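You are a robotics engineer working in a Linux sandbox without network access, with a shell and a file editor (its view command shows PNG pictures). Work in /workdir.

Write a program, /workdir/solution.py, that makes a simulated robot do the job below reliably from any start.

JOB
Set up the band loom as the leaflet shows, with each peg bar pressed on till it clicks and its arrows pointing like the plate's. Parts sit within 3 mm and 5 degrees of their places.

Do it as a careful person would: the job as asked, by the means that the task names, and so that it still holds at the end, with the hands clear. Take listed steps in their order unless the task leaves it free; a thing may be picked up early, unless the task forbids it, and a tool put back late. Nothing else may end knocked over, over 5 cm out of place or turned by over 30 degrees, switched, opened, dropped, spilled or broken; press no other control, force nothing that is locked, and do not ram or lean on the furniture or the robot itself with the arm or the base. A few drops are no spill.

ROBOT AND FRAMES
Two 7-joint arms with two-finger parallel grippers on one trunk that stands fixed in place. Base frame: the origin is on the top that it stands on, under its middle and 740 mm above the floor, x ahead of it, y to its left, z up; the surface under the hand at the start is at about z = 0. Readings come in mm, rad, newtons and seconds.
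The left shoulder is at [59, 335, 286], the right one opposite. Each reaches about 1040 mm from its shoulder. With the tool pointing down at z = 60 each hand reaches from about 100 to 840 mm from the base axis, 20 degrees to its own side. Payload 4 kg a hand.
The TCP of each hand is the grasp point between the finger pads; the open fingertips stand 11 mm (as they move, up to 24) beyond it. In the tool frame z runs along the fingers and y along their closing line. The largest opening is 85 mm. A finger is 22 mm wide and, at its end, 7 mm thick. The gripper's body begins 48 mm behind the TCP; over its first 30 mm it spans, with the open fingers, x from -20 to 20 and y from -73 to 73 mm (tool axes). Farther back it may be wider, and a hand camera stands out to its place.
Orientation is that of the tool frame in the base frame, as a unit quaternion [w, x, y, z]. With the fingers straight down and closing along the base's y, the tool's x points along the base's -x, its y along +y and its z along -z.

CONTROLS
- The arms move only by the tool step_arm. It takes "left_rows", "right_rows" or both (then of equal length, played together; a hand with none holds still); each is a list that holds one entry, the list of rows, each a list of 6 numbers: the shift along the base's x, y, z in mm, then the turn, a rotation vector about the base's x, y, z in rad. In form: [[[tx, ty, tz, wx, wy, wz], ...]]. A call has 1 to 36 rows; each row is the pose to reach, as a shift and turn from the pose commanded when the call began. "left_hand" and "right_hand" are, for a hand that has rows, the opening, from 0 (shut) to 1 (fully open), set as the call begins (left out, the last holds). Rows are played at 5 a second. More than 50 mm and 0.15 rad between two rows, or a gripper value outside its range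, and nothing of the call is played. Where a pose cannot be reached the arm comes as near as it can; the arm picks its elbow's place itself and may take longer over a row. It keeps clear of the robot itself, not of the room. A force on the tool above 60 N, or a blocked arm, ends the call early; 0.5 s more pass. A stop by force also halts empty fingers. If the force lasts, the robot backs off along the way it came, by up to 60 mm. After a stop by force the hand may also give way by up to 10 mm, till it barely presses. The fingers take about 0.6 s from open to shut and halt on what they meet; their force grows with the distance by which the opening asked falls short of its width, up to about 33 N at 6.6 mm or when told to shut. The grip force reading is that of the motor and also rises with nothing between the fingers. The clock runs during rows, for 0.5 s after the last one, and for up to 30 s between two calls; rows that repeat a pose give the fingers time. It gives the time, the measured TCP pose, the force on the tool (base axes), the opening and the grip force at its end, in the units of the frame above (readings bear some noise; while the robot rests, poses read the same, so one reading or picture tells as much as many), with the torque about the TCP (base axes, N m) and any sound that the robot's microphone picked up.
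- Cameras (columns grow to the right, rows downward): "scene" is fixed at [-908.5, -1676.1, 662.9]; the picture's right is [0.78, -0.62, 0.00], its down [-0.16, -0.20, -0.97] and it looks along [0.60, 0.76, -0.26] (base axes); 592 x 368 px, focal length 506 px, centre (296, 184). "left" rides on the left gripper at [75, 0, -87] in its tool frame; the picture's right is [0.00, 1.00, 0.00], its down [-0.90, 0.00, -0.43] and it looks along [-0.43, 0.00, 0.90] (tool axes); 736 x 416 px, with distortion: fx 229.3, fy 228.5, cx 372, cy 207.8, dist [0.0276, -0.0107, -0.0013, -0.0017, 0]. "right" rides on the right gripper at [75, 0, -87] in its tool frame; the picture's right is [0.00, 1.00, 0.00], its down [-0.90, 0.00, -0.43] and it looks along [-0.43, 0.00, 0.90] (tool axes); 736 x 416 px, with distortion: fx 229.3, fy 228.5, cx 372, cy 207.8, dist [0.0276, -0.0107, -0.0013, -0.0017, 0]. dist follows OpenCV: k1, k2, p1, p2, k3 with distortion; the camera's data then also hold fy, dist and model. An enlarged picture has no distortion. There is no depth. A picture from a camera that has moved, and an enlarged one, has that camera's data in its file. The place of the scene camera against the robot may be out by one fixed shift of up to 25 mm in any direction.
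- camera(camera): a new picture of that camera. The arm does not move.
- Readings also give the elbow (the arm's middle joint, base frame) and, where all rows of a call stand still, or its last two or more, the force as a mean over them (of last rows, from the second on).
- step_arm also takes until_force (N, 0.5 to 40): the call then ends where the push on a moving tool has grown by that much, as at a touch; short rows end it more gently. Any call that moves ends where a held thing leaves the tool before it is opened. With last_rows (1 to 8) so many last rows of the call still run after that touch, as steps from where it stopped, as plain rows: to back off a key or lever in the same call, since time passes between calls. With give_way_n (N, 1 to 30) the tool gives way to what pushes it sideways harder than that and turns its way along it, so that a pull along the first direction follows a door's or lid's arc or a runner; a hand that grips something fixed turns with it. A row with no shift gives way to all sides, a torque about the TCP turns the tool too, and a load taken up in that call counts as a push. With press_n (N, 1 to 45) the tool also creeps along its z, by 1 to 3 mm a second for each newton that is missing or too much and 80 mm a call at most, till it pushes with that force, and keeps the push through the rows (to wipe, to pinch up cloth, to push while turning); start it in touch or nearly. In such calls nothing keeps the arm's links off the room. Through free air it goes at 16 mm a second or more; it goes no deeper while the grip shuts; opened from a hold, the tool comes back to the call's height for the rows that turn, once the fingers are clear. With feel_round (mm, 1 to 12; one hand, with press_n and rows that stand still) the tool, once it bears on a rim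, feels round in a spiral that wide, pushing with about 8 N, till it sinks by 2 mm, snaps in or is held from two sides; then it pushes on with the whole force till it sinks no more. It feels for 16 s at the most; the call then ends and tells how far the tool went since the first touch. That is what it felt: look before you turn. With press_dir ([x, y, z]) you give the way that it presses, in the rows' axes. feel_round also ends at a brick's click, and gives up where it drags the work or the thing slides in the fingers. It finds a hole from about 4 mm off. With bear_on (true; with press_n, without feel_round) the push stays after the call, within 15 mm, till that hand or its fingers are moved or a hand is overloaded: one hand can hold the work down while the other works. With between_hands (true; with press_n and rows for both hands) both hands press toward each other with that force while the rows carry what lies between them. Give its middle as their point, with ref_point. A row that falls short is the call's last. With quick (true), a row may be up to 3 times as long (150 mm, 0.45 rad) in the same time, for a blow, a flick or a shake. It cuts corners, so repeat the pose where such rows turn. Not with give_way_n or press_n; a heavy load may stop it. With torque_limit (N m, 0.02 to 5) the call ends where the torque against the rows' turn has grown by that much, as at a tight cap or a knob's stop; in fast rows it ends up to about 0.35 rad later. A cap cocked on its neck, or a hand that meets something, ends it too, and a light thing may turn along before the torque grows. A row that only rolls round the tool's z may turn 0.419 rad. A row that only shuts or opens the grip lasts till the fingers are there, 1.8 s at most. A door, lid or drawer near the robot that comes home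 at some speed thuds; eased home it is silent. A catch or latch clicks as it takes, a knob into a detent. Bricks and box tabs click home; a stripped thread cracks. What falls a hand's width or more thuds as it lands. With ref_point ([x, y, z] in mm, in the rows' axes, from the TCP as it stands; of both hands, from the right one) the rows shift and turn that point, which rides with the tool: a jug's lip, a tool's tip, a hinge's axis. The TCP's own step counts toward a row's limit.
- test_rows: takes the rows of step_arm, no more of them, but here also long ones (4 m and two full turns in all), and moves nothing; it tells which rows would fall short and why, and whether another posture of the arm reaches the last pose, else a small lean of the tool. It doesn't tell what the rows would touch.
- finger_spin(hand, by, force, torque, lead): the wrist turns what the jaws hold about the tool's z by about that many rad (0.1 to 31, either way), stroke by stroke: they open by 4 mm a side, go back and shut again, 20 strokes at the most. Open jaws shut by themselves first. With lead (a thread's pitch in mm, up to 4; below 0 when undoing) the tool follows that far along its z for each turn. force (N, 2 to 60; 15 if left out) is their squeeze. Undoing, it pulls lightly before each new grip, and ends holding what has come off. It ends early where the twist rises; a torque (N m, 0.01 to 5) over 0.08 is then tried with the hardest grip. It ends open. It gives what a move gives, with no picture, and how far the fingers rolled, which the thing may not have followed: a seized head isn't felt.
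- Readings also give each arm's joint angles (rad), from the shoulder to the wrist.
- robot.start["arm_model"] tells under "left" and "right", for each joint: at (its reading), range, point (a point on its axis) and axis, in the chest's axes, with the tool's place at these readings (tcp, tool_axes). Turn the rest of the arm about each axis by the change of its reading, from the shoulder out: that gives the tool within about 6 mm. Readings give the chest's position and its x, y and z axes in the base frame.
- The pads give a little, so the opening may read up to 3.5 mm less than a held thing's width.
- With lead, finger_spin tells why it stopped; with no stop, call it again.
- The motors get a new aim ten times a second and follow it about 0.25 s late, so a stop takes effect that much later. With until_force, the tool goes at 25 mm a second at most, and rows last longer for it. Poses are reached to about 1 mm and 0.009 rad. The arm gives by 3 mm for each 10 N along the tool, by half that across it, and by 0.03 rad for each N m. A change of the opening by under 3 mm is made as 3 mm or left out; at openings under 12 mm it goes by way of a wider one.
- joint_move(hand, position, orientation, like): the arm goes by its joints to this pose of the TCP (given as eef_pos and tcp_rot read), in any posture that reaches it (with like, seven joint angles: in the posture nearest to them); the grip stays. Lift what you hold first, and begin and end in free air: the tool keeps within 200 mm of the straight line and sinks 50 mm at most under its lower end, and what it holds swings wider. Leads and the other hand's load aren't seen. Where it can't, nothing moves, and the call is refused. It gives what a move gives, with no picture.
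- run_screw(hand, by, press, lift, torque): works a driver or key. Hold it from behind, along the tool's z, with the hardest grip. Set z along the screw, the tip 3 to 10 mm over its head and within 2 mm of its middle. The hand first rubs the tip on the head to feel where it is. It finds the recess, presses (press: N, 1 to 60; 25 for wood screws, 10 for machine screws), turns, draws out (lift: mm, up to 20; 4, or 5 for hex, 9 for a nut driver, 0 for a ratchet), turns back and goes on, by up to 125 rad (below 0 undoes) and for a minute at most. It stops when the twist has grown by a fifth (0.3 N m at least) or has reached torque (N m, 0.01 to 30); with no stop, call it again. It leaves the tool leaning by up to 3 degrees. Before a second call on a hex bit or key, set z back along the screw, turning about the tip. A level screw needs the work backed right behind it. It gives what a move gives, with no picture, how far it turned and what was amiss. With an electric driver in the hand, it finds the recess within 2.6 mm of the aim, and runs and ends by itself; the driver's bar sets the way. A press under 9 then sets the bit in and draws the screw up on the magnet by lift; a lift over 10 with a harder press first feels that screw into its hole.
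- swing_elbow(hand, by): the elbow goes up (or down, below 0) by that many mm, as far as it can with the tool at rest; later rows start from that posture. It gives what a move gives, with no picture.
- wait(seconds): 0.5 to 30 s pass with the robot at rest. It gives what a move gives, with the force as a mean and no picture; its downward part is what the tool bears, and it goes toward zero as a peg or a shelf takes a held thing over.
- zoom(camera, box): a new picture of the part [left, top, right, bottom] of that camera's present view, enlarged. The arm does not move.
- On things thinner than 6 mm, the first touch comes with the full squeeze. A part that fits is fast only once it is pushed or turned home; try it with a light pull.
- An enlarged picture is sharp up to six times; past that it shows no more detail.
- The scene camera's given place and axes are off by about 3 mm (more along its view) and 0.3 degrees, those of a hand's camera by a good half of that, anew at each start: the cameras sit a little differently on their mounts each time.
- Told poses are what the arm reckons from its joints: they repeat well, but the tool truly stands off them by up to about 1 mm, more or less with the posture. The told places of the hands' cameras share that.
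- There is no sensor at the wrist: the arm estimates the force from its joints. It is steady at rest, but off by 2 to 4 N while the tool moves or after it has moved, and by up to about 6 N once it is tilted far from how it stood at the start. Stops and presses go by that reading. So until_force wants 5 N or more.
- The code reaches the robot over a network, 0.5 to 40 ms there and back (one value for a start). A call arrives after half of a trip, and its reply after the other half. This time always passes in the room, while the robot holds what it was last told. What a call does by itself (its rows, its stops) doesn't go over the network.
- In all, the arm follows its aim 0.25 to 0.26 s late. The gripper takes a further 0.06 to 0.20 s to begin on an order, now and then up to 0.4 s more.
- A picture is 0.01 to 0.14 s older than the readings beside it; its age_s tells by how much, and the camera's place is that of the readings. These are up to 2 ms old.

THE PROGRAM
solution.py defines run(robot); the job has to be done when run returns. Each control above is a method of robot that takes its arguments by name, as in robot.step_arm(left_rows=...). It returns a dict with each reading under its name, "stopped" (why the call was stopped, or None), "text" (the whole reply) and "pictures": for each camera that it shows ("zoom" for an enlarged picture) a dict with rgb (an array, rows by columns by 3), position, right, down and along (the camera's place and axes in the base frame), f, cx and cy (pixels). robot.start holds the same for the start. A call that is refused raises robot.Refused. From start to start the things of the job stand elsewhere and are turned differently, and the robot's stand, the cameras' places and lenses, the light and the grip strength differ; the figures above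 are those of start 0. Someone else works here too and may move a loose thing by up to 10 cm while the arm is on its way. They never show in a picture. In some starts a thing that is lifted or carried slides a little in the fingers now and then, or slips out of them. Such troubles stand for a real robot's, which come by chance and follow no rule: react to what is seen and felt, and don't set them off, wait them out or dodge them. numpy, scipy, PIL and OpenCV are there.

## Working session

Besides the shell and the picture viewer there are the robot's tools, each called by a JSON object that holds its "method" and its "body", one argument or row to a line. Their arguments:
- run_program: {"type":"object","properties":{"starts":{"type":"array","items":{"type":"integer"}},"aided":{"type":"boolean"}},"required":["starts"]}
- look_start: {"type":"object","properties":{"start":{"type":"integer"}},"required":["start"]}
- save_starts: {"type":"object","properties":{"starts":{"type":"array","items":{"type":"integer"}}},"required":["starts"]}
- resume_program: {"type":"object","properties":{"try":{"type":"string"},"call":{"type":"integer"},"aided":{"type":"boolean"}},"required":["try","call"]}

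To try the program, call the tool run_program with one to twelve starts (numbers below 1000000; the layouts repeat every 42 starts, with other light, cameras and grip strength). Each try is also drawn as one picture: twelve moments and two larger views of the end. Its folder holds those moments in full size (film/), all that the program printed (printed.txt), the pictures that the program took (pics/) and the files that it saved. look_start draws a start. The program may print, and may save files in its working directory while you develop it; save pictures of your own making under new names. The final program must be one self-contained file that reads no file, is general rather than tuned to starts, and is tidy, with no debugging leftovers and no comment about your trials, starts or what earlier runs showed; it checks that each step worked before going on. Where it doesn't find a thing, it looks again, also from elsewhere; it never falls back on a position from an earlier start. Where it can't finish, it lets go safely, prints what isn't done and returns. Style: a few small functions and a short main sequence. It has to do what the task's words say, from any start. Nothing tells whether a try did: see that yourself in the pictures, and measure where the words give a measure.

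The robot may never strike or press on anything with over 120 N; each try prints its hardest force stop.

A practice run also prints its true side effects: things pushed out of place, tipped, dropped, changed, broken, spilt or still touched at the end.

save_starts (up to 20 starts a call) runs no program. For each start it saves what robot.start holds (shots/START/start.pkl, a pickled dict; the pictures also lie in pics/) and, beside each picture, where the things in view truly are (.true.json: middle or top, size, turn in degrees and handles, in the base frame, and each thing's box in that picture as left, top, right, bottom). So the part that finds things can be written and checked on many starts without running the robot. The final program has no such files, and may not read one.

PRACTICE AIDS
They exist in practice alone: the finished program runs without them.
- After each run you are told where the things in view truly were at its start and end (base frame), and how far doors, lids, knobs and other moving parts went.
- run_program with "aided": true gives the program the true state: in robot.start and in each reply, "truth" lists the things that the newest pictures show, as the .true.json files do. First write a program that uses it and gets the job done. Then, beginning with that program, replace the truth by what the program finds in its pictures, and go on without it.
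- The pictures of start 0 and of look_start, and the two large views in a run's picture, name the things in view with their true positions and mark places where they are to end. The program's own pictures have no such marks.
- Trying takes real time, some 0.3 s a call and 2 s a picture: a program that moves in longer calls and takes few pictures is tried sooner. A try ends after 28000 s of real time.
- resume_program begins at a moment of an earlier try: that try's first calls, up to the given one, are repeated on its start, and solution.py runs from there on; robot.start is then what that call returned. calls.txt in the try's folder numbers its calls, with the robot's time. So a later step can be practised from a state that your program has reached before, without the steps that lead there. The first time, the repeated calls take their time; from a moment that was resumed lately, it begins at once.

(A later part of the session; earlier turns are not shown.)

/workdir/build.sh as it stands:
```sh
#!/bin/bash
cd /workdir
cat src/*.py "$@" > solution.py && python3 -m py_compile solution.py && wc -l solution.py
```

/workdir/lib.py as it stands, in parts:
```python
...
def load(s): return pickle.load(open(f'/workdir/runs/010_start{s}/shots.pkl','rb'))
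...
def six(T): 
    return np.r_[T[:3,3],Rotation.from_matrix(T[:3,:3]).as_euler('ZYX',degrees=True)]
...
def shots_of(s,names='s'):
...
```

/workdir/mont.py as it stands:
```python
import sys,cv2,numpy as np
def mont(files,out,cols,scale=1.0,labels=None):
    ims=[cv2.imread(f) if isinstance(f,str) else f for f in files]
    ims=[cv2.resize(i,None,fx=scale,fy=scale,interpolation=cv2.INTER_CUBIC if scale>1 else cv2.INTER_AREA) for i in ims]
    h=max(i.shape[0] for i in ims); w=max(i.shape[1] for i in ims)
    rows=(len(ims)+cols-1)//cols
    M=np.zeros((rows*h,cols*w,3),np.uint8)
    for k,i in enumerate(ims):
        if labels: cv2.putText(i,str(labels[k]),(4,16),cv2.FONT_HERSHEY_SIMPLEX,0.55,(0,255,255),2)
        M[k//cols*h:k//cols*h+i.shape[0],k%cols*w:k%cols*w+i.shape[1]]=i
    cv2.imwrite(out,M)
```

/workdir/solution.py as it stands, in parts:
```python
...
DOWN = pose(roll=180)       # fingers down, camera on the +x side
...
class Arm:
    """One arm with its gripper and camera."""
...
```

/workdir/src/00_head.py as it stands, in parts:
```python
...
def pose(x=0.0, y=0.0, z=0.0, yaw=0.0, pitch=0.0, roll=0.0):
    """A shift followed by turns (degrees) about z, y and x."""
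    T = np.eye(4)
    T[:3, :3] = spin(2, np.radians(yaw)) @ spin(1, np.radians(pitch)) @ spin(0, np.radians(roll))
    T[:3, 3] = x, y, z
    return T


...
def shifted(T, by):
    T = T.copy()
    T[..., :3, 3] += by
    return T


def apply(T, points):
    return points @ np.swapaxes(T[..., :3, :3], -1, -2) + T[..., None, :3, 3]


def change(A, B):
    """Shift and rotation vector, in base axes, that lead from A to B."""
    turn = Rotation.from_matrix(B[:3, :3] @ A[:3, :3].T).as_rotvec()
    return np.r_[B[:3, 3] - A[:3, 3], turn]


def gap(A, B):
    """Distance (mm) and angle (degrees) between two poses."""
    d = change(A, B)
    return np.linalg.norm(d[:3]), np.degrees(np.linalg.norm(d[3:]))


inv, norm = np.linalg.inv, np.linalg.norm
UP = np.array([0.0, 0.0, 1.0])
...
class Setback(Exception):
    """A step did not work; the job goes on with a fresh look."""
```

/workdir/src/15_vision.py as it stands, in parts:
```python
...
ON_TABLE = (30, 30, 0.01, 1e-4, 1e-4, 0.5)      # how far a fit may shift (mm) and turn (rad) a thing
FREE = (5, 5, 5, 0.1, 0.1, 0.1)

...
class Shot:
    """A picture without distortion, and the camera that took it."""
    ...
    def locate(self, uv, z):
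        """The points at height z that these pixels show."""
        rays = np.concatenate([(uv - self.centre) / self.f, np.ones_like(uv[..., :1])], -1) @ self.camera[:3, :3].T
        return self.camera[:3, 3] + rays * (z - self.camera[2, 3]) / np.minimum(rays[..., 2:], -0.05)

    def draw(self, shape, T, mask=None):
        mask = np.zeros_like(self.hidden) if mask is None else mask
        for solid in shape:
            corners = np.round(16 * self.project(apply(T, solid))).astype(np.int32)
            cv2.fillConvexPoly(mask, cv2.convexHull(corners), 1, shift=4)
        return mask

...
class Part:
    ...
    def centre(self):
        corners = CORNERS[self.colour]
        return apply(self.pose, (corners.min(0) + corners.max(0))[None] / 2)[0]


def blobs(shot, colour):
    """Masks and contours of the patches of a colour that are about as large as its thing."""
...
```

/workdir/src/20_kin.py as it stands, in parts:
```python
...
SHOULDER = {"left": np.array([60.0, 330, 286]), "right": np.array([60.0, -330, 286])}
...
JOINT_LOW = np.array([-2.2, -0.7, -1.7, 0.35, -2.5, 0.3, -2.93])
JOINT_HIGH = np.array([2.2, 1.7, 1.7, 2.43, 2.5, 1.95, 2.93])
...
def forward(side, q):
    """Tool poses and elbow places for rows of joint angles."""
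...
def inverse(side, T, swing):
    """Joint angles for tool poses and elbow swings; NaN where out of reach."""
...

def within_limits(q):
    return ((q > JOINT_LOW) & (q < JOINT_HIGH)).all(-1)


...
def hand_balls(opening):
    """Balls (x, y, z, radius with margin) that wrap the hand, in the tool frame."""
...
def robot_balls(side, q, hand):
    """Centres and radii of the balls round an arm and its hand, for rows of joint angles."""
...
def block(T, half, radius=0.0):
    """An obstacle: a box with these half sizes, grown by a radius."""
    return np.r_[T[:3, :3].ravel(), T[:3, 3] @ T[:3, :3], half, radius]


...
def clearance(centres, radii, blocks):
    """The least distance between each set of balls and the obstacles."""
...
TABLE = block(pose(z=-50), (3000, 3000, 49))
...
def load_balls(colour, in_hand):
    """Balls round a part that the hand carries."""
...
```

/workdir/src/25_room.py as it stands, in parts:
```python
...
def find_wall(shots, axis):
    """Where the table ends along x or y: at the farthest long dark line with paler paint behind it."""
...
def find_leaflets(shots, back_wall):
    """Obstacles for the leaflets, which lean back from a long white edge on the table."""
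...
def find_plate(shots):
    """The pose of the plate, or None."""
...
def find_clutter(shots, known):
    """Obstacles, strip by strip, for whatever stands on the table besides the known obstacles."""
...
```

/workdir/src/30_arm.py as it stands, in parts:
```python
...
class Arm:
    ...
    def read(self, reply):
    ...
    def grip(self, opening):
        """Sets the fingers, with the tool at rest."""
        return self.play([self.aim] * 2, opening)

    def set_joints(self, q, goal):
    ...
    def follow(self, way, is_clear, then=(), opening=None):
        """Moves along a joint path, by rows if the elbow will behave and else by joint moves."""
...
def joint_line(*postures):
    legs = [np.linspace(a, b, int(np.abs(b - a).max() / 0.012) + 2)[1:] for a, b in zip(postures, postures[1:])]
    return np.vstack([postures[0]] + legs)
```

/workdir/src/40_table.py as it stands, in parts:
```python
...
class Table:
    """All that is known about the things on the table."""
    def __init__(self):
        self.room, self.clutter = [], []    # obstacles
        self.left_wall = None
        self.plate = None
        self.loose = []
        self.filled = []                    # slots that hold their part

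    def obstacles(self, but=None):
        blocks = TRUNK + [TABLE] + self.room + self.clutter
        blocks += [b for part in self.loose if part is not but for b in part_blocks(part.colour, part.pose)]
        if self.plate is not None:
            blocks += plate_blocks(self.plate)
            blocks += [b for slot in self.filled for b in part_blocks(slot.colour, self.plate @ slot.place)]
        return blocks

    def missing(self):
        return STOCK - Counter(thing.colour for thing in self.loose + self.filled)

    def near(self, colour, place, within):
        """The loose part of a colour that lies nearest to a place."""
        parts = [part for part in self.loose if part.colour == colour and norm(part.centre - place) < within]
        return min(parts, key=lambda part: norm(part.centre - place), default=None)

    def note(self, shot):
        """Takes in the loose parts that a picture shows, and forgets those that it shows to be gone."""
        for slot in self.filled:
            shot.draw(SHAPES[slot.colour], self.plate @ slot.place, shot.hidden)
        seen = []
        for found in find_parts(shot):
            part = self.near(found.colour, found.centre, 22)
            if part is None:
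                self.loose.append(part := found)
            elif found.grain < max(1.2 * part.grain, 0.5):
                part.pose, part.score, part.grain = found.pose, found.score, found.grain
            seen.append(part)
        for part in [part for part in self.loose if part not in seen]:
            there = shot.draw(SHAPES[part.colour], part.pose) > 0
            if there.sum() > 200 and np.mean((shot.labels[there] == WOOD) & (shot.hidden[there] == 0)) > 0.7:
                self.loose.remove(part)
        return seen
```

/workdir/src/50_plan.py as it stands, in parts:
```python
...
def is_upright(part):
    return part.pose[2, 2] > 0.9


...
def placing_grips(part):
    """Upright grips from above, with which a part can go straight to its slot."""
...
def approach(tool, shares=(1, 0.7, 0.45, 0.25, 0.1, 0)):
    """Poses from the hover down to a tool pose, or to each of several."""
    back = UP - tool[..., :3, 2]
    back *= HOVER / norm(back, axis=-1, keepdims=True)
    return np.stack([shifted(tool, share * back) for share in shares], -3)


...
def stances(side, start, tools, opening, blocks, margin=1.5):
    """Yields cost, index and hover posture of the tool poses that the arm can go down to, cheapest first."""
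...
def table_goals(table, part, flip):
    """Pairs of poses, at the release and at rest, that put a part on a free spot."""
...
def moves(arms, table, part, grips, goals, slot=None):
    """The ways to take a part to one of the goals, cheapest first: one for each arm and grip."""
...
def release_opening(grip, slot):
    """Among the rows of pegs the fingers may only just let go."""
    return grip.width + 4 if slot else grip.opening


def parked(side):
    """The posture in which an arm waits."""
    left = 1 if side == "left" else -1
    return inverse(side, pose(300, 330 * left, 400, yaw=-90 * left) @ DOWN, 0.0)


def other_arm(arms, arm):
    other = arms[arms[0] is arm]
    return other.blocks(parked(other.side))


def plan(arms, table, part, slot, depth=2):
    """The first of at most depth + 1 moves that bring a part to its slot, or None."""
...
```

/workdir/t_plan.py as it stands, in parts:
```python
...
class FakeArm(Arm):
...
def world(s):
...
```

```bash
cd /workdir && cat src/50_plan.py t_plan.py lib.py truth.py
```

```text
# ---------------------------------------------------------------- planning

HOVER = 60.0        # how far from a grip or a place the hand stops to look
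FLIP = 65           # turned this far, a lying bar drops onto its underside when let go
TIP_GAP = 2.0       # between the fingertips and what a part stands on


@dataclass(eq=False)
class Grip:
    tool: np.ndarray    # in the part's frame
    width: float
    opening: float      # before the grip and after it
    cost: float = 0.0


@dataclass(eq=False)
class Move:
    """A part is taken with a grip, let go at a pose, and then rests at a pose."""
    arm: Arm
    grip: Grip
    release: np.ndarray
    rest: np.ndarray
    cost: float


def is_upright(part):
    return part.pose[2, 2] > 0.9


def pinch(part, frame, width, tilt, play=14, aside=0.0, tip_z=None):
    """Two grips, one for each camera side, along the y of a level frame and leaning toward its x."""
    lean = np.radians(tilt)
    tip_z = TIP_GAP + 11 * abs(np.sin(lean)) if tip_z is None else tip_z
    tips = frame @ pose(aside, 0, tip_z, pitch=tilt)
    return [Grip(inv(part.pose) @ tips @ pose(z=fingertip(width), yaw=yaw) @ DOWN, width, min(width + play, 85), abs(lean))
            for yaw in (0, 180)]


def placing_grips(part):
    """Upright grips from above, with which a part can go straight to its slot."""
    if not is_upright(part):
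        return []
    if part.colour in PEGS:
        return pinch(part, part.pose, 16, 0, tip_z=3.0)
    if part.colour == "orange":
        return pinch(part, part.pose, 12, 0)
    return pinch(part, part.pose, 54, 0, tip_z=10.0)[:1]


def lying_frame(part):
    """A level frame on the edge over which a lying bar stands up, with x toward its pegs."""
    pegs, across = part.pose[:3, 2], part.pose[:3, 1]
    edge = part.pose[:3, 3] - 8 * across * np.sign(across[2])
    return pose(*edge[:2], yaw=np.degrees(np.arctan2(pegs[1], pegs[0])))


def flipping_grips(part):
    """Grips on the ends of a lying bar, as deep as the table allows before and after the flip."""
    grips = []
    for tilt in (10, 20, 30, 40):
        a, b = np.radians([tilt, FLIP - tilt])
        back, aside = np.linalg.solve([[np.cos(a), -np.sin(a)], [np.cos(b), np.sin(b)]], TIP_GAP + 11 * np.sin([a, b]))
        for grip in pinch(part, lying_frame(part), 20 * PEGS[part.colour] - 1, tilt, 12,
                          back * np.sin(a) + aside * np.cos(a), back * np.cos(a) - aside * np.sin(a)):
            grip.cost = abs(tilt - 28) / 25
            grips.append(grip)
    return grips


def shifting_grips(part):
    """Any grips that will do to carry a part to a better spot."""
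    centre = pose(*part.centre[:2], yaw=np.degrees(np.arctan2(part.pose[1, 0], part.pose[0, 0])))
    if part.colour == "orange":
        choices = [(centre @ pose(x), 12, 0) for x in (15, -15, 33, -33)]
    elif part.colour not in PEGS:
        choices = [(part.pose, 54, 0), (part.pose @ pose(yaw=90), 44, 13)]
    elif is_upright(part):
        choices = [(centre, 16, 0)]
    else:
        choices = [(centre, 26, 0), (lying_frame(part) @ pose(4.5), 20 * PEGS[part.colour] - 1, 0)]
    return [grip for frame, width, z in choices for tilt in (0, 15, -15, 30, -30, 42, -42)
            for grip in pinch(part, frame @ pose(z=z), width, tilt, 12)]


def approach(tool, shares=(1, 0.7, 0.45, 0.25, 0.1, 0)):
    """Poses from the hover down to a tool pose, or to each of several."""
    back = UP - tool[..., :3, 2]
    back *= HOVER / norm(back, axis=-1, keepdims=True)
    return np.stack([shifted(tool, share * back) for share in shares], -3)


def effort(start, postures):
    """How much it costs to go to these postures; infinite where one can't be held."""
    slack = np.minimum(postures - JOINT_LOW, JOINT_HIGH - postures).min(-1)
    cost = 0.5 * norm(postures - start, axis=-1) + 0.5 * np.abs(postures[..., 2]) + 4 * np.maximum(0.2 - slack, 0)
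    return np.where(slack > 0, cost, np.inf)


def stances(side, start, tools, opening, blocks, margin=1.5):
    """Yields cost, index and hover posture of the tool poses that the arm can go down to, cheapest first."""
    ends = inverse(side, approach(tools, (1, 0))[:, None], np.array(SWINGS)[:, None])
    costs = np.where(within_limits(ends[:, :, 1]), effort(start, ends[:, :, 0]), np.inf)
    hand = hand_balls(opening)
    for k in np.argsort(costs.min(1)):
        if np.isinf(costs[k].min()):
            return
        line = approach(tools[k])
        if (clearance(apply(line, hand[:, :3]), hand[:, 3], blocks) < [8] + [margin] * 5).any():
            continue
        for j in np.argsort(costs[k])[:np.isfinite(costs[k]).sum()]:
            if clearance(*robot_balls(side, ends[k, j], hand[-1:]), blocks).min() > 10:
                yield costs[k, j], k, ends[k, j, 0]
                break


def free_spots(table, part, count=14):
    """Bare places on the table, those between a part and the plate first."""
    spots = np.array([(x, table.plate[1, 3] + y, 25) for x in range(130, 620, 30) for y in range(-480, 500, 30)])
    room = np.ptp(CORNERS[part.colour][:, 0]) / 2 + (75 if part.colour == "orange" else 28)
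    blocks = [b for b in table.obstacles(part) if b is not TABLE]
    blocks += [b for slot in LEAFLET[-1] for b in part_blocks(slot.colour, table.plate @ slot.place)]
    spots = spots[(clearance(spots[:, None], 0, blocks) > room) & (clearance(spots[:, None], 0, TRUNK + table.room) > 90)]
    cost = norm(spots - table.plate[:3, 3], axis=1) + 0.5 * norm(spots - part.centre, axis=1)
    chosen = []
    for spot in spots[np.argsort(cost)]:
        if len(chosen) < count and all(norm(spot - other) > 50 for other in chosen):
            chosen.append(spot)
    return [pose(x, y, yaw=yaw) for x, y, _ in chosen for yaw in range(0, 360, 30)]


def table_goals(table, part, flip):
    """Pairs of poses, at the release and at rest, that put a part on a free spot."""
    if flip:
        on_edge = inv(lying_frame(part)) @ part.pose
        release, rest = (pose(8, z=z, pitch=-turn) @ on_edge for turn, z in ((FLIP, 1), (90, 0)))
    else:
        rest = shifted(part.pose, -part.centre * (1, 1, 0))
        release = shifted(rest, UP)
    return [(spot @ release, spot @ rest) for spot in free_spots(table, part)]


def moves(arms, table, part, grips, goals, slot=None):
    """The ways to take a part to one of the goals, cheapest first: one for each arm and grip."""
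    blocks, found = table.obstacles(part), []
    for arm, grip in itertools.product(arms, grips if goals else ()):
        tool = part.pose @ grip.tool
        for cost, _, posture in stances(arm.side, arm.joints, tool[None], grip.opening, blocks + other_arm(arms, arm)):
            cost += grip.cost + 3 * sum(max(gap(tool, failed)) < 8 for failed in part.failed)
            found.append((cost, arm, grip, posture))
    waiting = []
    for cost, arm, grip, posture in sorted(found, key=lambda pick: pick[0]):
        while waiting and waiting[0].cost < cost + 1:
            yield waiting.pop(0)
        tools = np.array([release for release, _ in goals]) @ grip.tool
        ways = stances(arm.side, posture, tools, release_opening(grip, slot), blocks + other_arm(arms, arm), 0.0 if slot else 1.5)
        waiting += [Move(arm, grip, *goals[k], cost + more + k / 150) for more, k, _ in itertools.islice(ways, 2)]
        waiting.sort(key=lambda move: move.cost)
    yield from waiting


def release_opening(grip, slot):
    """Among the rows of pegs the fingers may only just let go."""
    return grip.width + 4 if slot else grip.opening


def parked(side):
    """The posture in which an arm waits."""
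    left = 1 if side == "left" else -1
    return inverse(side, pose(300, 330 * left, 400, yaw=-90 * left) @ DOWN, 0.0)


def other_arm(arms, arm):
    other = arms[arms[0] is arm]
    return other.blocks(parked(other.side))


def plan(arms, table, part, slot, depth=2):
    """The first of at most depth + 1 moves that bring a part to its slot, or None."""
    goal = table.plate @ slot.place
    direct = next(moves(arms, table, part, placing_grips(part), [(goal, goal)], slot), None)
    if direct or depth == 0:
        return direct
    kinds = [] if is_upright(part) else [(flipping_grips, True)]
    for grips, flip in kinds + [(shifting_grips, False)] * (depth > 1 or not kinds):
        for move in itertools.islice(moves(arms, table, part, grips(part), table_goals(table, part, flip)), 8):
            before, part.pose = part.pose, move.rest
            rest_of_it = plan(arms, table, part, slot, 0 if is_upright(part) else depth - 1)
            part.pose = before
            if rest_of_it:
                return move
    return None
from lib import *
from truth import things
import sys,json
class FakeArm(Arm):
    def __init__(s,side):s.side=side;s.joints=parked(side)
COL={v:k for k,v in TN.items() if k not in('blue','yellow')}
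def world(s):
    T=things(s);tb=Table();pl=[t for t in T if 'plate' in t['name']][0]
    tb.plate=pose(*pl['centre'][:2],yaw=pl['yaw']);cups=sorted([t for t in T if 'cup' in t['name']],key=lambda t:t['centre'][1])
    for t in T:
        P=pose(*t['centre'][:2],yaw=t['yaw'])
        if 'bar' in t['name']:tb.loose.append(Part(COL[t['name']],P@LYING[0] if t['tilt'] else P))
        if 'hook' in t['name']:tb.loose.append(Part('orange',P@pose(-27,-1)))
    for t,c in zip(cups,('blue','yellow')):tb.loose.append(Part(c,pose(*t['centre'][:2],yaw=t['yaw']+180)@pose(-5)))
    return tb
if __name__=='__main__':
  for s in (5,8,12,17,20,21):
    shots,T=shots_of(s);tb=world(s)
    wx,wy=find_wall(shots,0),find_wall(shots,1)
    tb.room=[block(pose(wx+500),(500,3000,2000)),block(pose(0,wy+500),(3000,500,2000))]+find_leaflets(shots,wx)
    arms=[FakeArm('left'),FakeArm('right')];out=[];t0=time.time()
    for part in tb.loose:
        slot=[sl for st in LEAFLET for sl in st if sl.colour==part.colour][0]
        t=time.time();m=plan(arms,tb,part,slot)
        if m is None:out.append('\n  NONE %s %s'%(part.colour,six(part.pose).round()));continue
        kind='D' if m.rest is m.release else 'F' if m.rest[2,2]>.9 and not is_upright(part) else 'S'
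        out.append('%s%s%s%.1f/%.1f'%(part.colour[:2],m.arm.side[0],kind,m.cost,time.time()-t))
    print(s,' '.join(out))
import glob,pickle,time
for f in sorted(glob.glob('/workdir/src/*.py')): exec(compile(open(f).read(),f,'exec'))
from mont import mont
np.set_printoptions(precision=2,suppress=True,linewidth=160)
def load(s): return pickle.load(open(f'/workdir/runs/010_start{s}/shots.pkl','rb'))
def overlay(shot,items=(),k=1,dbg=False,crop=None):
    im=cv2.resize(np.clip(shot.rgb,0,255).astype(np.uint8)[...,::-1],None,fx=k,fy=k,interpolation=cv2.INTER_CUBIC).copy()
    for shape,T in items:
        p,n=shot.outline(shape,T,3.0/k)
        for u in (shot.project(p)+.5)*k-.5: cv2.circle(im,tuple(np.round(u*16).astype(int).tolist()),8,(0,255,0),-1,cv2.LINE_AA,4)
    if dbg:
        uv,n,o,w,r,d=shot.debug
        for u,ww in zip((uv+n*o[:,None]+.5)*k-.5,w):
            if ww>0: cv2.circle(im,tuple(np.round(u*16).astype(int).tolist()),8,(0,0,255),-1,cv2.LINE_AA,4)
    if crop is not None:
        c=((shot.project(crop[0][None])[0]+.5)*k).astype(int);h=crop[1]
        im=cv2.getRectSubPix(im,(2*h,2*h),(float(c[0]),float(c[1])))
    return im
def six(T): 
    return np.r_[T[:3,3],Rotation.from_matrix(T[:3,:3]).as_euler('ZYX',degrees=True)]
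from scipy.optimize import least_squares
def handeye(S,side,shape=None,show=False):
    """multi-view reference: returns mount (camera frame), plate pose, residuals"""
    P=[p for p in S if p['side']==side];w=wood_tint(P[0]['rgb']);V=[]
    for p in P:
        t=[t for t in p['truth'] if t['name']=='loom plate']
        if not t:continue
        sh=Shot(p,w,np.eye(4));T0=pose(*t[0]['centre'][:2],yaw=t[0]['yaw'])
        T,q=sh.fit(shape or SHAPES['plate'],'plate',T0,(20,20,20,.3,.3,.3),(8,5,3,3,3))
        if p['name']=='c':V.append((sh.camera,inv(sh.camera)@T,T0,q,sh.debug))
    if not V:return None
    def res(x):
        X=twist(x[:6]);Pl=pose(x[6],x[7],0,yaw=x[8])@np.eye(4)
        Pl=V[0][2]@Pl
        return np.r_[np.concatenate([change(Pl,c@X@m)*(1,1,1,150,150,150) for c,m,*_ in V]),x[:3]/10,x[3:6]*60]
    r=least_squares(res,np.zeros(9))
    return twist(r.x[:6]),V[0][2]@pose(r.x[6],r.x[7],0,yaw=r.x[8]),r,V,w
NOM=pose(75.1,-.09,-87.58,90,0,-25.48)
TN={'green':'short peg bar','purple':'medium peg bar','pink':'long peg bar','blue':'band cup','yellow':'band cup','orange':'band hook','plate':'loom plate'}
def shots_of(s,names='s'):
    S=load(s);out=[];W={};M={}
    for p in S:
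        side=p['side']
        if side not in W:
            W[side]=wood_tint(p['rgb']);h=handeye(S,side);M[side]=h[0] if h else np.eye(4)
        if p['name'] in names:
            sh=Shot(p,W[side],M[side]);sh.draw(hand_shape(85),Shot(p,0,np.eye(4)).camera@inv(NOM),sh.hidden);sh.draw(COLUMNS,np.eye(4),sh.hidden);sh.side=side;out.append(sh)
    from truth import things
    T={(t['name'],tuple(t['centre'])):t for p in S for t in p['truth']}
    T.update({(t['name'],tuple(t['centre'])):t for t in things(s)})
    return out,list(T.values())
def judge(p,T):
    c=p.centre if p.colour!='orange' else apply(p.pose,np.array([[27,1,7.]]))[0]
    ts=[t for t in T if t['name']==TN[p.colour]]
    if not ts:return 999,0,0
    t=min(ts,key=lambda t:norm(np.array(t['centre'][:2])-c[:2]));e=six(p.pose)
    return norm(np.array(t['centre'][:2])-c[:2]),(e[3]-t['yaw']+180)%360-180,e[5]
def drawmap(shots,blocks,k=2):
    V=[from_above(sh) for sh in shots];d=np.array([np.where(l<0,1e9,norm(GRID-sh.camera[:3,3],axis=-1)) for (r,l),sh in zip(V,shots)])
    im=np.take_along_axis(np.array([r for r,l in V]),d.argmin(0)[None,...,None],0)[0];im[d.min(0)>1e8]=0
    im=cv2.resize(im.astype(np.uint8)[::-1,::-1,::-1],None,fx=k,fy=k).copy()
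    for b in blocks:
        R=b[:9].reshape(3,3);P=(cuboid(*[(-h,h) for h in b[12:15]+b[15]])+b[9:12])@R.T
        if abs(R[2,2])<.99 and b[15]==0:P=(cuboid((-b[12],),(-b[13],b[13]),(-135,b[14]))+b[9:12])@R.T
        uv=np.c_[(GRID[0,-1,1]-P[:,1])/CELL+.5,(GRID[-1,0,0]-P[:,0])/CELL+.5]*k-.5
        cv2.polylines(im,[cv2.convexHull(np.round(uv).astype(np.int32))],True,(0,255,0),1)
    return im[60:,60:-80]
import json,pickle,glob
def things(s):
    T={}
    for c in ('scene','left','right'):
        for t in json.load(open(f'shots/{s}/pics/000_{c}.true.json'))['things']:
            T[(t['name'],tuple(t['centre']))]=t
    return list(T.values())
```

```bash
cd /workdir && cat x_survey.py mont.py && ls runs | tail -20 && ls runs/010_start5 && cat runs/010_start5/calls.txt | head -20 && nproc && free -g
```

```text
import pickle,time
def run(robot):
    arms={s:Arm(robot,s) for s in('left','right')};out=[]
    py=[t for t in robot.start['truth'] if t['name']=='loom plate'][0]['centre'] if 'truth' in robot.start else None
    log=open('log.txt','w')
    def snap(a,name):
        r=robot.camera(camera=a.side);p=r['pictures'][a.side];p['tool']=a.tool;p['side']=a.side;p['truth']=r.get('truth');p['name']=name;p['joints']=a.joints
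        out.append(p)
    def go(a,T,first=False,sw=0):
        q=inverse(a.side,T,sw);t=a.reply['t']
        if not within_limits(q):print('limit',a.side,T[:3,3],q.round(2));return False
        st=a.set_joints(q,T) if first else a.follow(joint_line(a.posture(),q),lambda Q:within_limits(Q).all())
        print(a.side,T[:3,3].round(),round(a.reply['t']-t,1),a.joints.round(2),np.round(gap(a.tool,T),2),st,file=log)
        if st:print(st)
        return True
    L,R=arms['left'],arms['right']
    def st(a,x,y,z=330,pitch=0):return pose(x,y,z,yaw=-90 if a.side=='left' else 90,pitch=pitch)@DOWN
    go(L,st(L,370,330),True);go(R,st(R,370,-330),True)
    snap(L,'s');snap(R,'s')
    if py[1]+330>430:go(L,st(L,370,py[1]+330));snap(L,'s')
    go(L,st(L,370,50));snap(L,'s')
    for a in(L,R):
        if a is R:
            go(L,st(L,340,330,390))
            go(R,st(R,370,-50));snap(R,'s')
        if norm(np.array(py[:2])-SHOULDER[a.side][:2])>640:continue
        az=np.degrees(np.arctan2(py[1]-SHOULDER[a.side][1],py[0]-60));sg=-1 if a is L else 1
        for yaw in(sg*100,0,-sg*100):
            T=pose(py[0]-20,py[1],170,yaw=az+yaw)@DOWN
            if go(a,T):snap(a,'c')
    pickle.dump(out,open('shots.pkl','wb'))
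import sys,cv2,numpy as np
def mont(files,out,cols,scale=1.0,labels=None):
    ims=[cv2.imread(f) if isinstance(f,str) else f for f in files]
    ims=[cv2.resize(i,None,fx=scale,fy=scale,interpolation=cv2.INTER_CUBIC if scale>1 else cv2.INTER_AREA) for i in ims]
    h=max(i.shape[0] for i in ims); w=max(i.shape[1] for i in ims)
    rows=(len(ims)+cols-1)//cols
    M=np.zeros((rows*h,cols*w,3),np.uint8)
    for k,i in enumerate(ims):
        if labels: cv2.putText(i,str(labels[k]),(4,16),cv2.FONT_HERSHEY_SIMPLEX,0.55,(0,255,255),2)
        M[k//cols*h:k//cols*h+i.shape[0],k%cols*w:k%cols*w+i.shape[1]]=i
    cv2.imwrite(out,M)
002_start1
005_start5
006_start5
007_start5
008_start5
009_start15
009_start8
009_start9
010_start12
010_start17
010_start20
010_start21
010_start5
010_start8
calls.txt
film
film.png
log.txt
pics
printed.txt
shots.pkl
solution.py
1 3.9 s joint_move
2 7.2 s joint_move
3 7.2 s camera
4 7.2 s camera
5 9.3 s step_arm
6 9.3 s camera
7 11.6 s step_arm
8 11.6 s camera
9 14.7 s step_arm
10 14.7 s camera
11 18.0 s step_arm
12 18.0 s camera
13 22.4 s step_arm
14 24.4 s step_arm
15 24.4 s camera
16 26.5 s step_arm
17 26.5 s camera
18 29.6 s step_arm
19 29.6 s camera
20 33.0 s step_arm
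2
               total        used        free      shared  buff/cache   available
Mem:               3           0           3           0           0           3
Swap:              0           0           0
```

View /workdir/start0/pics/000_left.png

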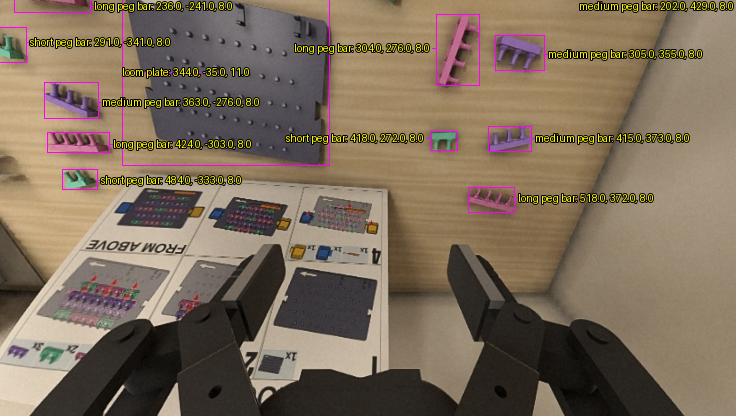

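```bash
cd /workdir && cat > t2.py <<'E'
from t_plan import *
def room(s):
    shots,T=shots_of(s);tb=world(s)
    wx,wy=find_wall(shots,0),find_wall(shots,1)
    tb.room=[block(pose(wx+500),(500,3000,2000)),block(pose(0,wy+500),(3000,500,2000))]+find_leaflets(shots,wx)
    return tb,wx,wy
if __name__=='__main__':
  for s in (5,8,17,21):
    tb,wx,wy=room(s);arms=[FakeArm('left'),FakeArm('right')]
    print(s,'plate',six(tb.plate).round(),wx,wy)
    for part in tb.loose:
        slot=[sl for st in LEAFLET for sl in st if sl.colour==part.colour][0]
        if plan(arms,tb,part,slot):continue
        out=[]
        for name,g in(('place',placing_grips),('flip',flipping_grips),('shift',shifting_grips)):
            if name=='flip' and is_upright(part):continue
            G=g(part);n=[]
            for arm in arms:
                n.append(sum(1 for grip in G for _ in stances(arm.side,arm.joints,(part.pose@grip.tool)[None],grip.opening,tb.obstacles(part)+other_arm(arms,arm))))
            goals=table_goals(tb,part,name=='flip')
            out.append((name,n,len(goals),len(list(moves(arms,tb,part,G,goals)))))
        up=Part(part.colour,pose());G=placing_grips(up)
        sl=[[len(list(stances(a.side,a.joints,(tb.plate@slot.place@g.tool)[None],g.width+4,tb.obstacles(part)+other_arm(arms,a),0))) for g in G] for a in arms]
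        print('  ',part.colour,six(part.pose).round(),out,'slot',sl)
E
python3 t2.py
```

```text
5 plate [375.   0.   0. -90.   0.   0.] 745.0 550.0
   orange [ 214. -221.    0.   94.    0.    0.] [('place', [0, 0], 60, 0), ('shift', [22, 16], 60, 76)] slot [[1, 1], [1, 1]]
   purple [342. 440.   8. -39.   0.  90.] [('place', [0, 0], 168, 0), ('flip', [0, 0], 168, 0), ('shift', [10, 0], 168, 20)] slot [[1, 1], [1, 1]]
8 plate [325. 100.   0. -90.   0.   0.] 700.0 645.0
   orange [122.  -0.   0.  54.   0.   0.] [('place', [0, 0], 108, 0), ('shift', [2, 4], 108, 12)] slot [[0, 0], [0, 0]]
   purple [206. -97.   8. -65.   0.  90.] [('place', [0, 0], 168, 0), ('flip', [8, 0], 168, 14), ('shift', [20, 13], 168, 66)] slot [[1, 1], [0, 0]]
   purple [ 102.  216.    8. -152.    0.   90.] [('place', [0, 0], 168, 0), ('flip', [0, 0], 168, 0), ('shift', [4, 7], 168, 22)] slot [[1, 1], [0, 0]]
   yellow [322. 419.   0.  95.   0.   0.] [('place', [1, 0], 168, 2), ('shift', [16, 0], 168, 32)] slot [[0], [0]]
17 plate [320. 277.   0. 180.   0.   0.] 695.0 850.0
   pink [  3.  97.   8. 172.   0.  90.] [('place', [0, 0], 168, 0), ('flip', [0, 1], 168, 2), ('shift', [0, 0], 168, 0)] slot [[1, 1], [0, 0]]
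   blue [ 356.   -0.    0. -102.    0.    0.] [('place', [1, 1], 168, 4), ('shift', [24, 22], 168, 92)] slot [[0], [0]]
21 plate [348. -89.   0.  90.   0.   0.] 750.0 495.0
   green [ 187. -334.    8. -117.    0.   90.] [('place', [0, 0], 168, 0), ('flip', [0, 0], 168, 0), ('shift', [2, 6], 168, 16)] slot [[0, 0], [1, 1]]
   purple [ 297. -262.    8.  -67.    0.   90.] [('place', [0, 0], 168, 0), ('flip', [0, 0], 168, 0), ('shift', [7, 11], 168, 36)] slot [[0, 0], [1, 1]]
   purple [431. 396.   8. 120.   0.  90.] [('place', [0, 0], 168, 0), ('flip', [0, 0], 168, 0), ('shift', [11, 0], 168, 22)] slot [[0, 0], [1, 1]]
   pink [  68. -173.    8.  -83.    0.   90.] [('place', [0, 0], 168, 0), ('flip', [8, 0], 168, 14), ('shift', [15, 2], 168, 34)] slot [[1, 1], [1, 1]]
   purple [ 378.  252.    8. -102.   -0.   90.] [('place', [0, 0], 168, 0), ('flip', [0, 0], 168, 0), ('shift', [18, 6], 168, 48)] slot [[0, 0], [1, 1]]
   yellow [644. 263.   0.   6.   0.   0.] [('place', [0, 0], 168, 0), ('shift', [10, 0], 168, 20)] slot [[0], [1]]
```

```bash
cd /workdir && python3 - <<'E'
import re
s=open('src/50_plan.py').read()
s=s.replace('''    left = 1 if side == "left" else -1
    return inverse(side, pose(300, 330 * left, 400, yaw=-90 * left) @ DOWN, 0.0)
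''','''    return np.array([0, -0.15, 0, 1.15, 0, 1.8, 1.57 if side == "left" else -1.57])
''')
open('src/50_plan.py','w').write(s)
E
python3 - <<'E'
import os;os.chdir('/workdir')
import sys;sys.path.insert(0,'.')
from lib import *
for side,l in(('left',1),('right',-1)):
    print(inverse(side, pose(300, 330 * l, 400, yaw=-90 * l) @ DOWN, 0.0),parked(side),six(forward(side,parked(side)[None])[0][0]))
E
python3 t2.py; cat shots/0/start.pkl | python3 -c "
import pickle,sys
d=pickle.load(sys.stdin.buffer);print([ (j['range']) for j in d['arm_model']['left']['joints']] if 'joints' in d['arm_model']['left'] else d['arm_model']['left'].keys())"
```

```text
[ 0.   -0.18  0.    1.72 -0.    1.6   1.57] [ 0.   -0.15  0.    1.15  0.    1.8   1.57] [ 365.35  330.    580.33  -89.96   -0.02 -160.43]
[ 0.   -0.18  0.    1.72 -0.    1.6  -1.57] [ 0.   -0.15  0.    1.15  0.    1.8  -1.57] [ 365.35 -330.    580.33   89.96   -0.02  160.43]
5 plate [375.   0.   0. -90.   0.   0.] 745.0 550.0
8 plate [325. 100.   0. -90.   0.   0.] 700.0 645.0
   purple [ 102.  216.    8. -152.    0.   90.] [('place', [0, 0], 168, 0), ('flip', [0, 0], 168, 0), ('shift', [4, 7], 168, 22)] slot [[1, 1], [1, 1]]
   yellow [322. 419.   0.  95.   0.   0.] [('place', [1, 0], 168, 2), ('shift', [16, 6], 168, 44)] slot [[0], [0]]
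17 plate [320. 277.   0. 180.   0.   0.] 695.0 850.0
   pink [  3.  97.   8. 172.   0.  90.] [('place', [0, 0], 168, 0), ('flip', [0, 1], 168, 2), ('shift', [0, 0], 168, 0)] slot [[1, 1], [1, 1]]
   blue [ 356.   -0.    0. -102.    0.    0.] [('place', [1, 1], 168, 4), ('shift', [27, 26], 168, 106)] slot [[0], [0]]
21 plate [348. -89.   0.  90.   0.   0.] 750.0 495.0
   green [ 187. -334.    8. -117.    0.   90.] [('place', [0, 0], 168, 0), ('flip', [0, 0], 168, 0), ('shift', [5, 6], 168, 22)] slot [[1, 1], [1, 1]]
dict_keys(['at', 'range', 'point', 'axis', 'slides', 'tcp', 'tool_axes'])
```

```bash
cd /workdir
cat > src/60_act.py <<'E'

# ---------------------------------------------------------------- getting about

def raised(side, q, by):
    return inverse(side, shifted(forward(side, q[None])[0][0], by * UP), q[2])


def travel(arms, table, arm, posture, opening=None, then=(), park_other=True):
    """Moves an arm to a posture along a clear way, after the other arm has made room."""
    other = arms[arms[0] is arm]
    if park_other and gap(other.tool, forward(other.side, parked(other.side)[None])[0][0])[0] > 30:
        travel(arms, table, other, parked(other.side), park_other=False)
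    hand = np.vstack([hand_balls(width) for width in {arm.opening, opening or arm.opening}])
    if arm.load:
        hand = np.vstack([hand, load_balls(arm.load.colour, arm.in_hand)])
    blocks, start = table.obstacles(arm.load) + other.blocks(other.posture()), arm.posture()

    def room(path, balls=hand):
        return clearance(*robot_balls(arm.side, path, balls), blocks)

    def is_clear(path, descent):
        inside = within_limits(np.vstack([path[-1:], descent]), 0.08).all() and within_limits(path, 0.15).all()
        return inside and room(path).min() > margin - 2 and room(descent, hand_balls(85)[-1:]).min() > 5

    margin = min(12, room(np.array([start, posture])).min() - 1)
    ups = [[raised(arm.side, q, by) for q in (start, posture)] for by in (60, 150, 280)]
    routes = [[]] + [vias for a, b in ups for vias in ([a], [b], [a, b])]
    routes += [[a, parked(arm.side), b][k:n] for a, b in ups for k, n in ((1, 2), (0, 2), (1, 3), (0, 3))]
    for vias in routes:
        if all(within_limits(q) for q in vias):
            way = joint_line(start, *vias, posture)
            if room(way[::2]).min() > margin:
                return check(arm.follow(way, is_clear, then, opening))
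    raise Setback("no clear way")


def go_over(arms, table, arm, tool, opening, margin=1.5):
    """Brings the hand to the hover of a tool pose."""
    blocks = table.obstacles(arm.load or table.aimed_at) + other_arm(arms, arm)
    for _, _, posture in stances(arm.side, arm.posture(), tool[None], opening, blocks, margin):
        return travel(arms, table, arm, posture, None if arm.load else opening, approach(tool))
    raise Setback("no stance")


def check(stopped):
    if stopped:
        raise Setback(stopped)


# ---------------------------------------------------------------- looking round

def station(side, x, y, yaw=None, z=330):
    return pose(x, y, z, yaw=(-90 if side == "left" else 90) if yaw is None else yaw) @ DOWN


def look_round(arm, table):
    """A wide picture, followed by enlarged ones of the parts in it that are new."""
    shot = arm.look()
    table.hide_filled(shot)
    for colour in STOCK:
        for _, contour in blobs(shot, colour):
            place = shot.locate(contour.mean(0), 10)
            if table.missing()[colour] and table.near(colour, place, 25) is None:
                table.note(arm.look(place, 110))
    return shot


def map_room(table, shots):
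    back, table.left_wall = find_wall(shots, 0), find_wall(shots, 1)
    table.room = [block(pose(back + 500), (500, 3000, 2000)), block(pose(0, table.left_wall + 500), (3000, 500, 2000))]
    table.room += find_leaflets(shots, back)


def survey(arms, table):
    """Finds the walls, the leaflets, the plate, the parts and whatever else stands about."""
    left, right = arms
    shots = []
    for arm in arms:
        goal = station(arm.side, 370, SHOULDER[arm.side][1])
        check(arm.set_joints(inverse(arm.side, goal, 0.0), goal))
        shots.append(look_round(arm, table))
    map_room(table, shots)
    tour = [(right, -50), (left, 50)] + [(left, table.left_wall - 200)] * (table.left_wall > 630)
    for arm, y in tour:
        travel(arms, table, arm, inverse(arm.side, station(arm.side, 370, y), 0.0))
        shots.append(look_round(arm, table))
    map_room(table, shots)
    table.plate = find_plate(shots)
    table.clutter = find_clutter(shots, [b for b in table.obstacles() if b is not TABLE])


# ---------------------------------------------------------------- handling parts

def take(arms, table, part, move):
    """Looks at a part from close by, grips it and lifts it."""
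    arm, grip, expected = move.arm, move.grip, part.pose
    table.aimed_at = part
    go_over(arms, table, arm, expected @ grip.tool, grip.opening)
    if part not in table.note(arm.look(part.centre)):
        raise Setback("part not seen")
    far, turn = gap(part.pose, expected)
    if far > 8 or turn > 12:
        return False
    line = approach(part.pose @ grip.tool)
    check(arm.play(list(line[:4])))
    check(arm.line(line[-1], step=5, until_force=10))
    check(arm.grip(0))
    if abs(arm.opening - grip.width + 1) > 3.5:
        arm.grip(grip.opening)
        arm.play(list(line[::-1]))
        raise Setback("grip missed")
    arm.load, arm.in_hand = part, inv(arm.tool) @ part.pose
    check(arm.play(list(line[::-1])))
    return True


def see_load(arm):
    """Measures how the part sits in the fingers."""
    part = arm.load
    part.pose = arm.tool @ arm.in_hand
    shot = arm.look(part.centre, 45)
    T, agreed = shot.fit(SHAPES[part.colour], part.colour, part.pose, IN_HAND, (24, 12, 6, 4), arm.tool[:3, :3])
    if agreed > 0.4:
        arm.in_hand = inv(arm.tool) @ T


def let_go(arm, opening):
    """Opens the fingers and draws the hand back."""
    arm.load = None
    arm.grip(opening)
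    check(arm.play(list(approach(arm.aim)[::-1])))


def put_down(arms, table, move):
    """Sets the held part down on a free spot."""
    arm, part = move.arm, move.arm.load
    go_over(arms, table, arm, move.release @ move.grip.tool, move.grip.opening)
    line = approach(move.release @ inv(arm.in_hand))
    check(arm.play(list(line[:4])))
    arm.line(line[-1], step=5, until_force=8)
    part.pose, part.grain = move.rest, 9.0
    let_go(arm, move.grip.opening)


def see_plate(arm, table):
    """The plate's pose as this camera sees it."""
    shot = arm.look()
    table.hide_filled(shot)
    if arm.load:
        shot.draw(SHAPES[arm.load.colour], arm.tool @ arm.in_hand, shot.hidden)
    T, agreed = shot.fit(SHAPES["plate"], "plate", table.plate, NEARLY_LEVEL, (12, 8, 5, 3, 3))
    if agreed < 0.5:
        raise Setback("plate not seen")
    table.plate = levelled(T)
    return T


def seat(arms, table, move, slot):
    """Brings the held part to its slot and presses it home."""
    arm, part = move.arm, move.arm.load
    opening = release_opening(move.grip, slot)
    go_over(arms, table, arm, move.release @ move.grip.tool, opening, 0.0)
    see_load(arm)
    goal = see_plate(arm, table) @ slot.place @ inv(arm.in_hand)
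    check(arm.play([shifted(goal, z * UP) for z in (HOVER, 40, 28)]))
    see_load(arm)
    goal = see_plate(arm, table) @ slot.place @ inv(arm.in_hand)
    check(arm.play([shifted(goal, z * UP) for z in (28, 28)]))
    arm.line(goal, step=3, until_force=8)
    if part.colour in PEGS:
        arm.play([arm.aim] * 5, press_n=25)
    table.loose.remove(part)
    table.filled.append(slot)
    let_go(arm, opening)
    arm.look(part.centre)


def advance(arms, table, slot):
    """Makes one move toward filling a slot."""
    parts = [part for part in table.loose if part.colour == slot.colour]
    for part in sorted(parts, key=lambda part: (not is_upright(part), norm(part.centre - table.plate[:3, 3]))):
        if move := plan(arms, table, part, slot):
            if take(arms, table, part, move):
                seat(arms, table, move, slot) if move.rest is move.release else put_down(arms, table, move)
            return
    raise Setback("no plan")
E
cat > src/70_main.py <<'E'


def run(robot):
    arms, table = [Arm(robot, "left"), Arm(robot, "right")], Table()
    survey(arms, table)
    for slot in itertools.chain(*LEAFLET):
        while slot not in table.filled:
            advance(arms, table, slot)
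E
python3 - <<'E'
import os;os.chdir('/workdir')
def sub(f,a,b):
    s=open(f).read();assert a in s,(f,a);open(f,'w').write(s.replace(a,b))
sub('src/20_kin.py','''def within_limits(q):
    return ((q > JOINT_LOW) & (q < JOINT_HIGH)).all(-1)''','''def within_limits(q, allowance=0.0):
    return ((q > JOINT_LOW - allowance) & (q < JOINT_HIGH + allowance)).all(-1)''')
sub('src/15_vision.py','FREE = (5, 5, 5, 0.1, 0.1, 0.1)','NEARLY_LEVEL = (10, 10, 1.5, 0.006, 0.006, 0.1)\nIN_HAND = (4, 0.4, 1.5, 0.01, 0.08, 0.01)')
sub('src/00_head.py','''def apply(T''','''def levelled(T):
    """The same place and heading, flat on the table."""
    return pose(*T[:2, 3], yaw=np.degrees(np.arctan2(T[1, 0], T[0, 0])))


def apply(T''')
sub('src/40_table.py','''    def note(self, shot):
        """Takes in the loose parts that a picture shows, and forgets those that it shows to be gone."""
        for slot in self.filled:
            shot.draw(SHAPES[slot.colour], self.plate @ slot.place, shot.hidden)
''','''    def hide_filled(self, shot):
        for slot in self.filled:
            shot.draw(SHAPES[slot.colour], self.plate @ slot.place, shot.hidden)

    def note(self, shot):
        """Takes in the loose parts that a picture shows, and forgets those that it shows to be gone."""
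        self.hide_filled(shot)
''')
sub('src/40_table.py','''        self.loose = []
''','''        self.loose, self.aimed_at = [], None
''')
E
cat > x_log.py <<'E'


# ======== dev only
import pickle,time,traceback,os
np.set_printoptions(precision=2,suppress=True,linewidth=200)
LOG=open('log.txt','w');DATA={'shots':[],'tables':[]};NPIC=[0];NCALL=[0];TRUTH=[None]
def log(*a):print(*a,file=LOG,flush=True)
def six(T):return np.r_[T[:3,3],Rotation.from_matrix(T[:3,:3]).as_euler('ZYX',degrees=True)]
class Spy:
    def __init__(s,r):s._r=r;s.start=r.start;s.Refused=r.Refused
    def __getattr__(s,n):
        def f(**k):
            NCALL[0]+=1
            r=getattr(s._r,n)(**k);TRUTH[0]=r.get('truth',TRUTH[0])
            side=k.get('hand') or k.get('camera') or ('left' if 'left_rows' in k else 'right')
            if n in('camera','zoom'):NPIC[0]+=1;return r
            o={a:b for a,b in k.items() if 'rows' not in a and a not in('position','orientation','like','hand')}
            rows=k.get(side+'_rows',[[]])[0]
            extra={a:b for a,b in r.items() if not a.startswith(('left','right','chest')) and a not in('t','stopped','text','pictures','truth')}
            log(f"  #{NCALL[0]} t{r['t']:.1f} {n[:5]} {side[0]} n{len(rows)}",{a:round(b,2) if isinstance(b,float) else b for a,b in o.items()} or'',np.array(r[side+'_eef_pos']),'F',np.array(r[side+'_wrist_force']),'w',r[side+'_grip_width'],r[side+'_grasp_force'],r['stopped'] or'',extra or'')
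            if 'press_n' in k or r['stopped']:log('     TEXT',[l for l in r['text'].split('\n') if not l.startswith(('left_','right_','chest','t:'))])
            return r
        return f
def _wrap(name,show=lambda a,r:''):
    g=globals()[name]
    def f(*a,**k):
        t=time.process_time();r=g(*a,**k);log(name,show(a,r),'cpu%.1f'%(time.process_time()-t));return r
    globals()[name]=f
_look=Arm.look
def look(s,at=None,span=75.):
    sh=_look(s,at,span);sh.n=NCALL[0]
    p=s.reply['pictures'][s.side if at is None else 'zoom']
    DATA['shots'].append(dict(n=sh.n,side=s.side,tool=s.tool,opening=s.opening,mount=s.mount,wood=s.wood,truth=s.reply.get('truth'),fits=[],pic={k:v for k,v in p.items() if k!='rgb'},png=cv2.imencode('.png',np.ascontiguousarray(p['rgb']))[1]))
    sh.rec=DATA['shots'][-1];return sh
Arm.look=look
_fit=Shot.fit
def fit(s,shape,colour,T,freedom=ON_TABLE,*a):
    r=_fit(s,shape,colour,T,freedom,*a)
    if freedom is not ON_TABLE and hasattr(s,'rec'):
        s.rec['fits'].append((colour,T,r[0],r[1]));log('   fit',s.n,colour,'d',six(inv(T)@r[0]),'agr%.2f'%r[1])
    return r
Shot.fit=fit
_note=Table.note
def note(s,shot):
    old={p:p.pose for p in s.loose};r=_note(s,shot)
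    shot.rec['fits']+=[(p.colour,p.pose,p.pose,p.score) for p in r]
    log('   note',shot.n,[(p.colour,p.centre[:2].round().tolist(),round(float(p.score),2),np.round(gap(old[p],p.pose),1).tolist() if p in old else'new') for p in r],[('GONE',p.colour) for p in old if p not in s.loose] or'');return r
Table.note=note
_play=Arm.play
def play(s,poses,*a,**k):
    r=_play(s,poses,*a,**k);d=change(poses[-1],s.tool)
    log('        err',d[:3],np.degrees(d[3:]),'q',s.joints.round(1));return r
Arm.play=play
_take=take
def take(arms,table,part,move):
    kind='SEAT' if move.rest is move.release else 'FLIP' if move.rest[2,2]>.9 and not is_upright(part) else 'SHIFT'
    log('==',kind,part.colour,move.arm.side,six(part.pose).round(),'->',six(move.rest).round(),'tool',six(part.pose@move.grip.tool).round(),'cost%.1f'%move.cost,'filled',len(table.filled),'cpu%.0f'%time.process_time())
    DATA['tables'].append((NCALL[0],pickle.dumps(dict(room=table.room,clutter=table.clutter,plate=table.plate,left_wall=table.left_wall,loose=[(p.colour,p.pose) for p in table.loose],filled=len(table.filled),joints=[a.joints for a in arms]))))
    return _take(arms,table,part,move)
_wrap('survey',lambda a,r:(six(a[1].plate),dict(a[1].missing()),len(a[1].clutter),a[1].left_wall))
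_run=run
def run(robot):
    try:_run(Spy(robot))
    except BaseException as e:
        log(traceback.format_exc());print('EXC',repr(e))
    finally:pickle.dump(DATA,open('data.pkl','wb'))
E
cat > x_few.py <<'E'
LEAFLET[0]=LEAFLET[0][:3];LEAFLET[1]=[]
E
./build.sh x_few.py x_log.py
```

```text
1272 solution.py
```

{"method": "run_program", "body": {
  "starts": [5],
  "aided": true
}}

```text
start 5: the program ran to its end; ended at 4 s after 2 calls; force stops 0; side effects: none; picture: runs/011_start5/film.png
truly, at the start (base frame, mm): loom plate middle [375.0, 0.0, 11.0], turned -90.0 degrees; band cup middle [558.0, 356.0, 13.0], turned 94.0 degrees; band cup middle [331.0, -264.0, 13.0], turned -165.0 degrees; band hook middle [211.0, -194.0, 7.0], turned 94.0 degrees; short peg bar middle [216.0, -42.0, 8.0], turned -59.0 degrees; long peg bar middle [498.0, -284.0, 8.0], turned 49.0 degrees; short peg bar middle [327.0, -350.0, 8.0], turned 177.0 degrees; medium peg bar middle [402.0, -197.0, 8.0], turned 172.0 degrees; medium peg bar middle [176.0, -390.0, 8.0], turned 172.0 degrees; medium peg bar middle [585.0, 273.0, 8.0], turned 111.0 degrees; long peg bar middle [446.0, -398.0, 8.0], turned -6.0 degrees; short peg bar middle [259.0, -346.0, 8.0], turned 138.0 degrees; long peg bar middle [386.0, 226.0, 8.0], turned 164.0 degrees; medium peg bar middle [142.0, -15.0, 8.0], turned -45.0 degrees; medium peg bar middle [334.0, 430.0, 8.0], turned -39.0 degrees; medium peg bar middle [430.0, 295.0, 8.0], turned 134.0 degrees
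truly, at the end (base frame, mm): loom plate middle [375.0, 0.0, 11.0], turned -90.0 degrees; band cup middle [558.0, 356.0, 13.0], turned 94.0 degrees; band cup middle [331.0, -264.0, 13.0], turned -165.0 degrees; band hook middle [211.0, -194.0, 7.0], turned 94.0 degrees; short peg bar middle [216.0, -42.0, 8.0], turned -59.0 degrees; long peg bar middle [498.0, -284.0, 8.0], turned 49.0 degrees; short peg bar middle [327.0, -350.0, 8.0], turned 177.0 degrees; medium peg bar middle [402.0, -197.0, 8.0], turned 172.0 degrees; medium peg bar middle [176.0, -390.0, 8.0], turned 172.0 degrees; medium peg bar middle [585.0, 273.0, 8.0], turned 111.0 degrees; long peg bar middle [446.0, -398.0, 8.0], turned -6.0 degrees; short peg bar middle [259.0, -346.0, 8.0], turned 138.0 degrees; long peg bar middle [386.0, 226.0, 8.0], turned 164.0 degrees; medium peg bar middle [142.0, -15.0, 8.0], turned -45.0 degrees; medium peg bar middle [334.0, 430.0, 8.0], turned -39.0 degrees; medium peg bar middle [430.0, 295.0, 8.0], turned 134.0 degrees
EXC KeyError('left_tcp_rot')
```

```bash
cd /workdir && cat runs/011_start5/log.txt | tail -20
```

```text
    survey(arms, table)
    ~~~~~~^^^^^^^^^^^^^
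  File "solution.py", line 1233, in f
    t=time.process_time();r=g(*a,**k);log(name,show(a,r),'cpu%.1f'%(time.process_time()-t));return r
                            ~^^^^^^^^
  File "solution.py", line 1092, in survey
    shots.append(look_round(arm, table))
                 ~~~~~~~~~~^^^^^^^^^^^^
  File "solution.py", line 1069, in look_round
    shot = arm.look()
  File "solution.py", line 1237, in look
    sh=_look(s,at,span);sh.n=NCALL[0]
  File "solution.py", line 728, in look
    picture = self.read(self.robot.camera(camera=self.side))["pictures"][self.side]
              ~~~~~~~~~^^^^^^^^^^^^^^^^^^^^^^^^^^^^^^^^^^^^^
  File "solution.py", line 659, in read
    w, x, y, z = reply[self.side + "_tcp_rot"]
                 ~~~~~^^^^^^^^^^^^^^^^^^^^^^^^
KeyError: 'left_tcp_rot'
```

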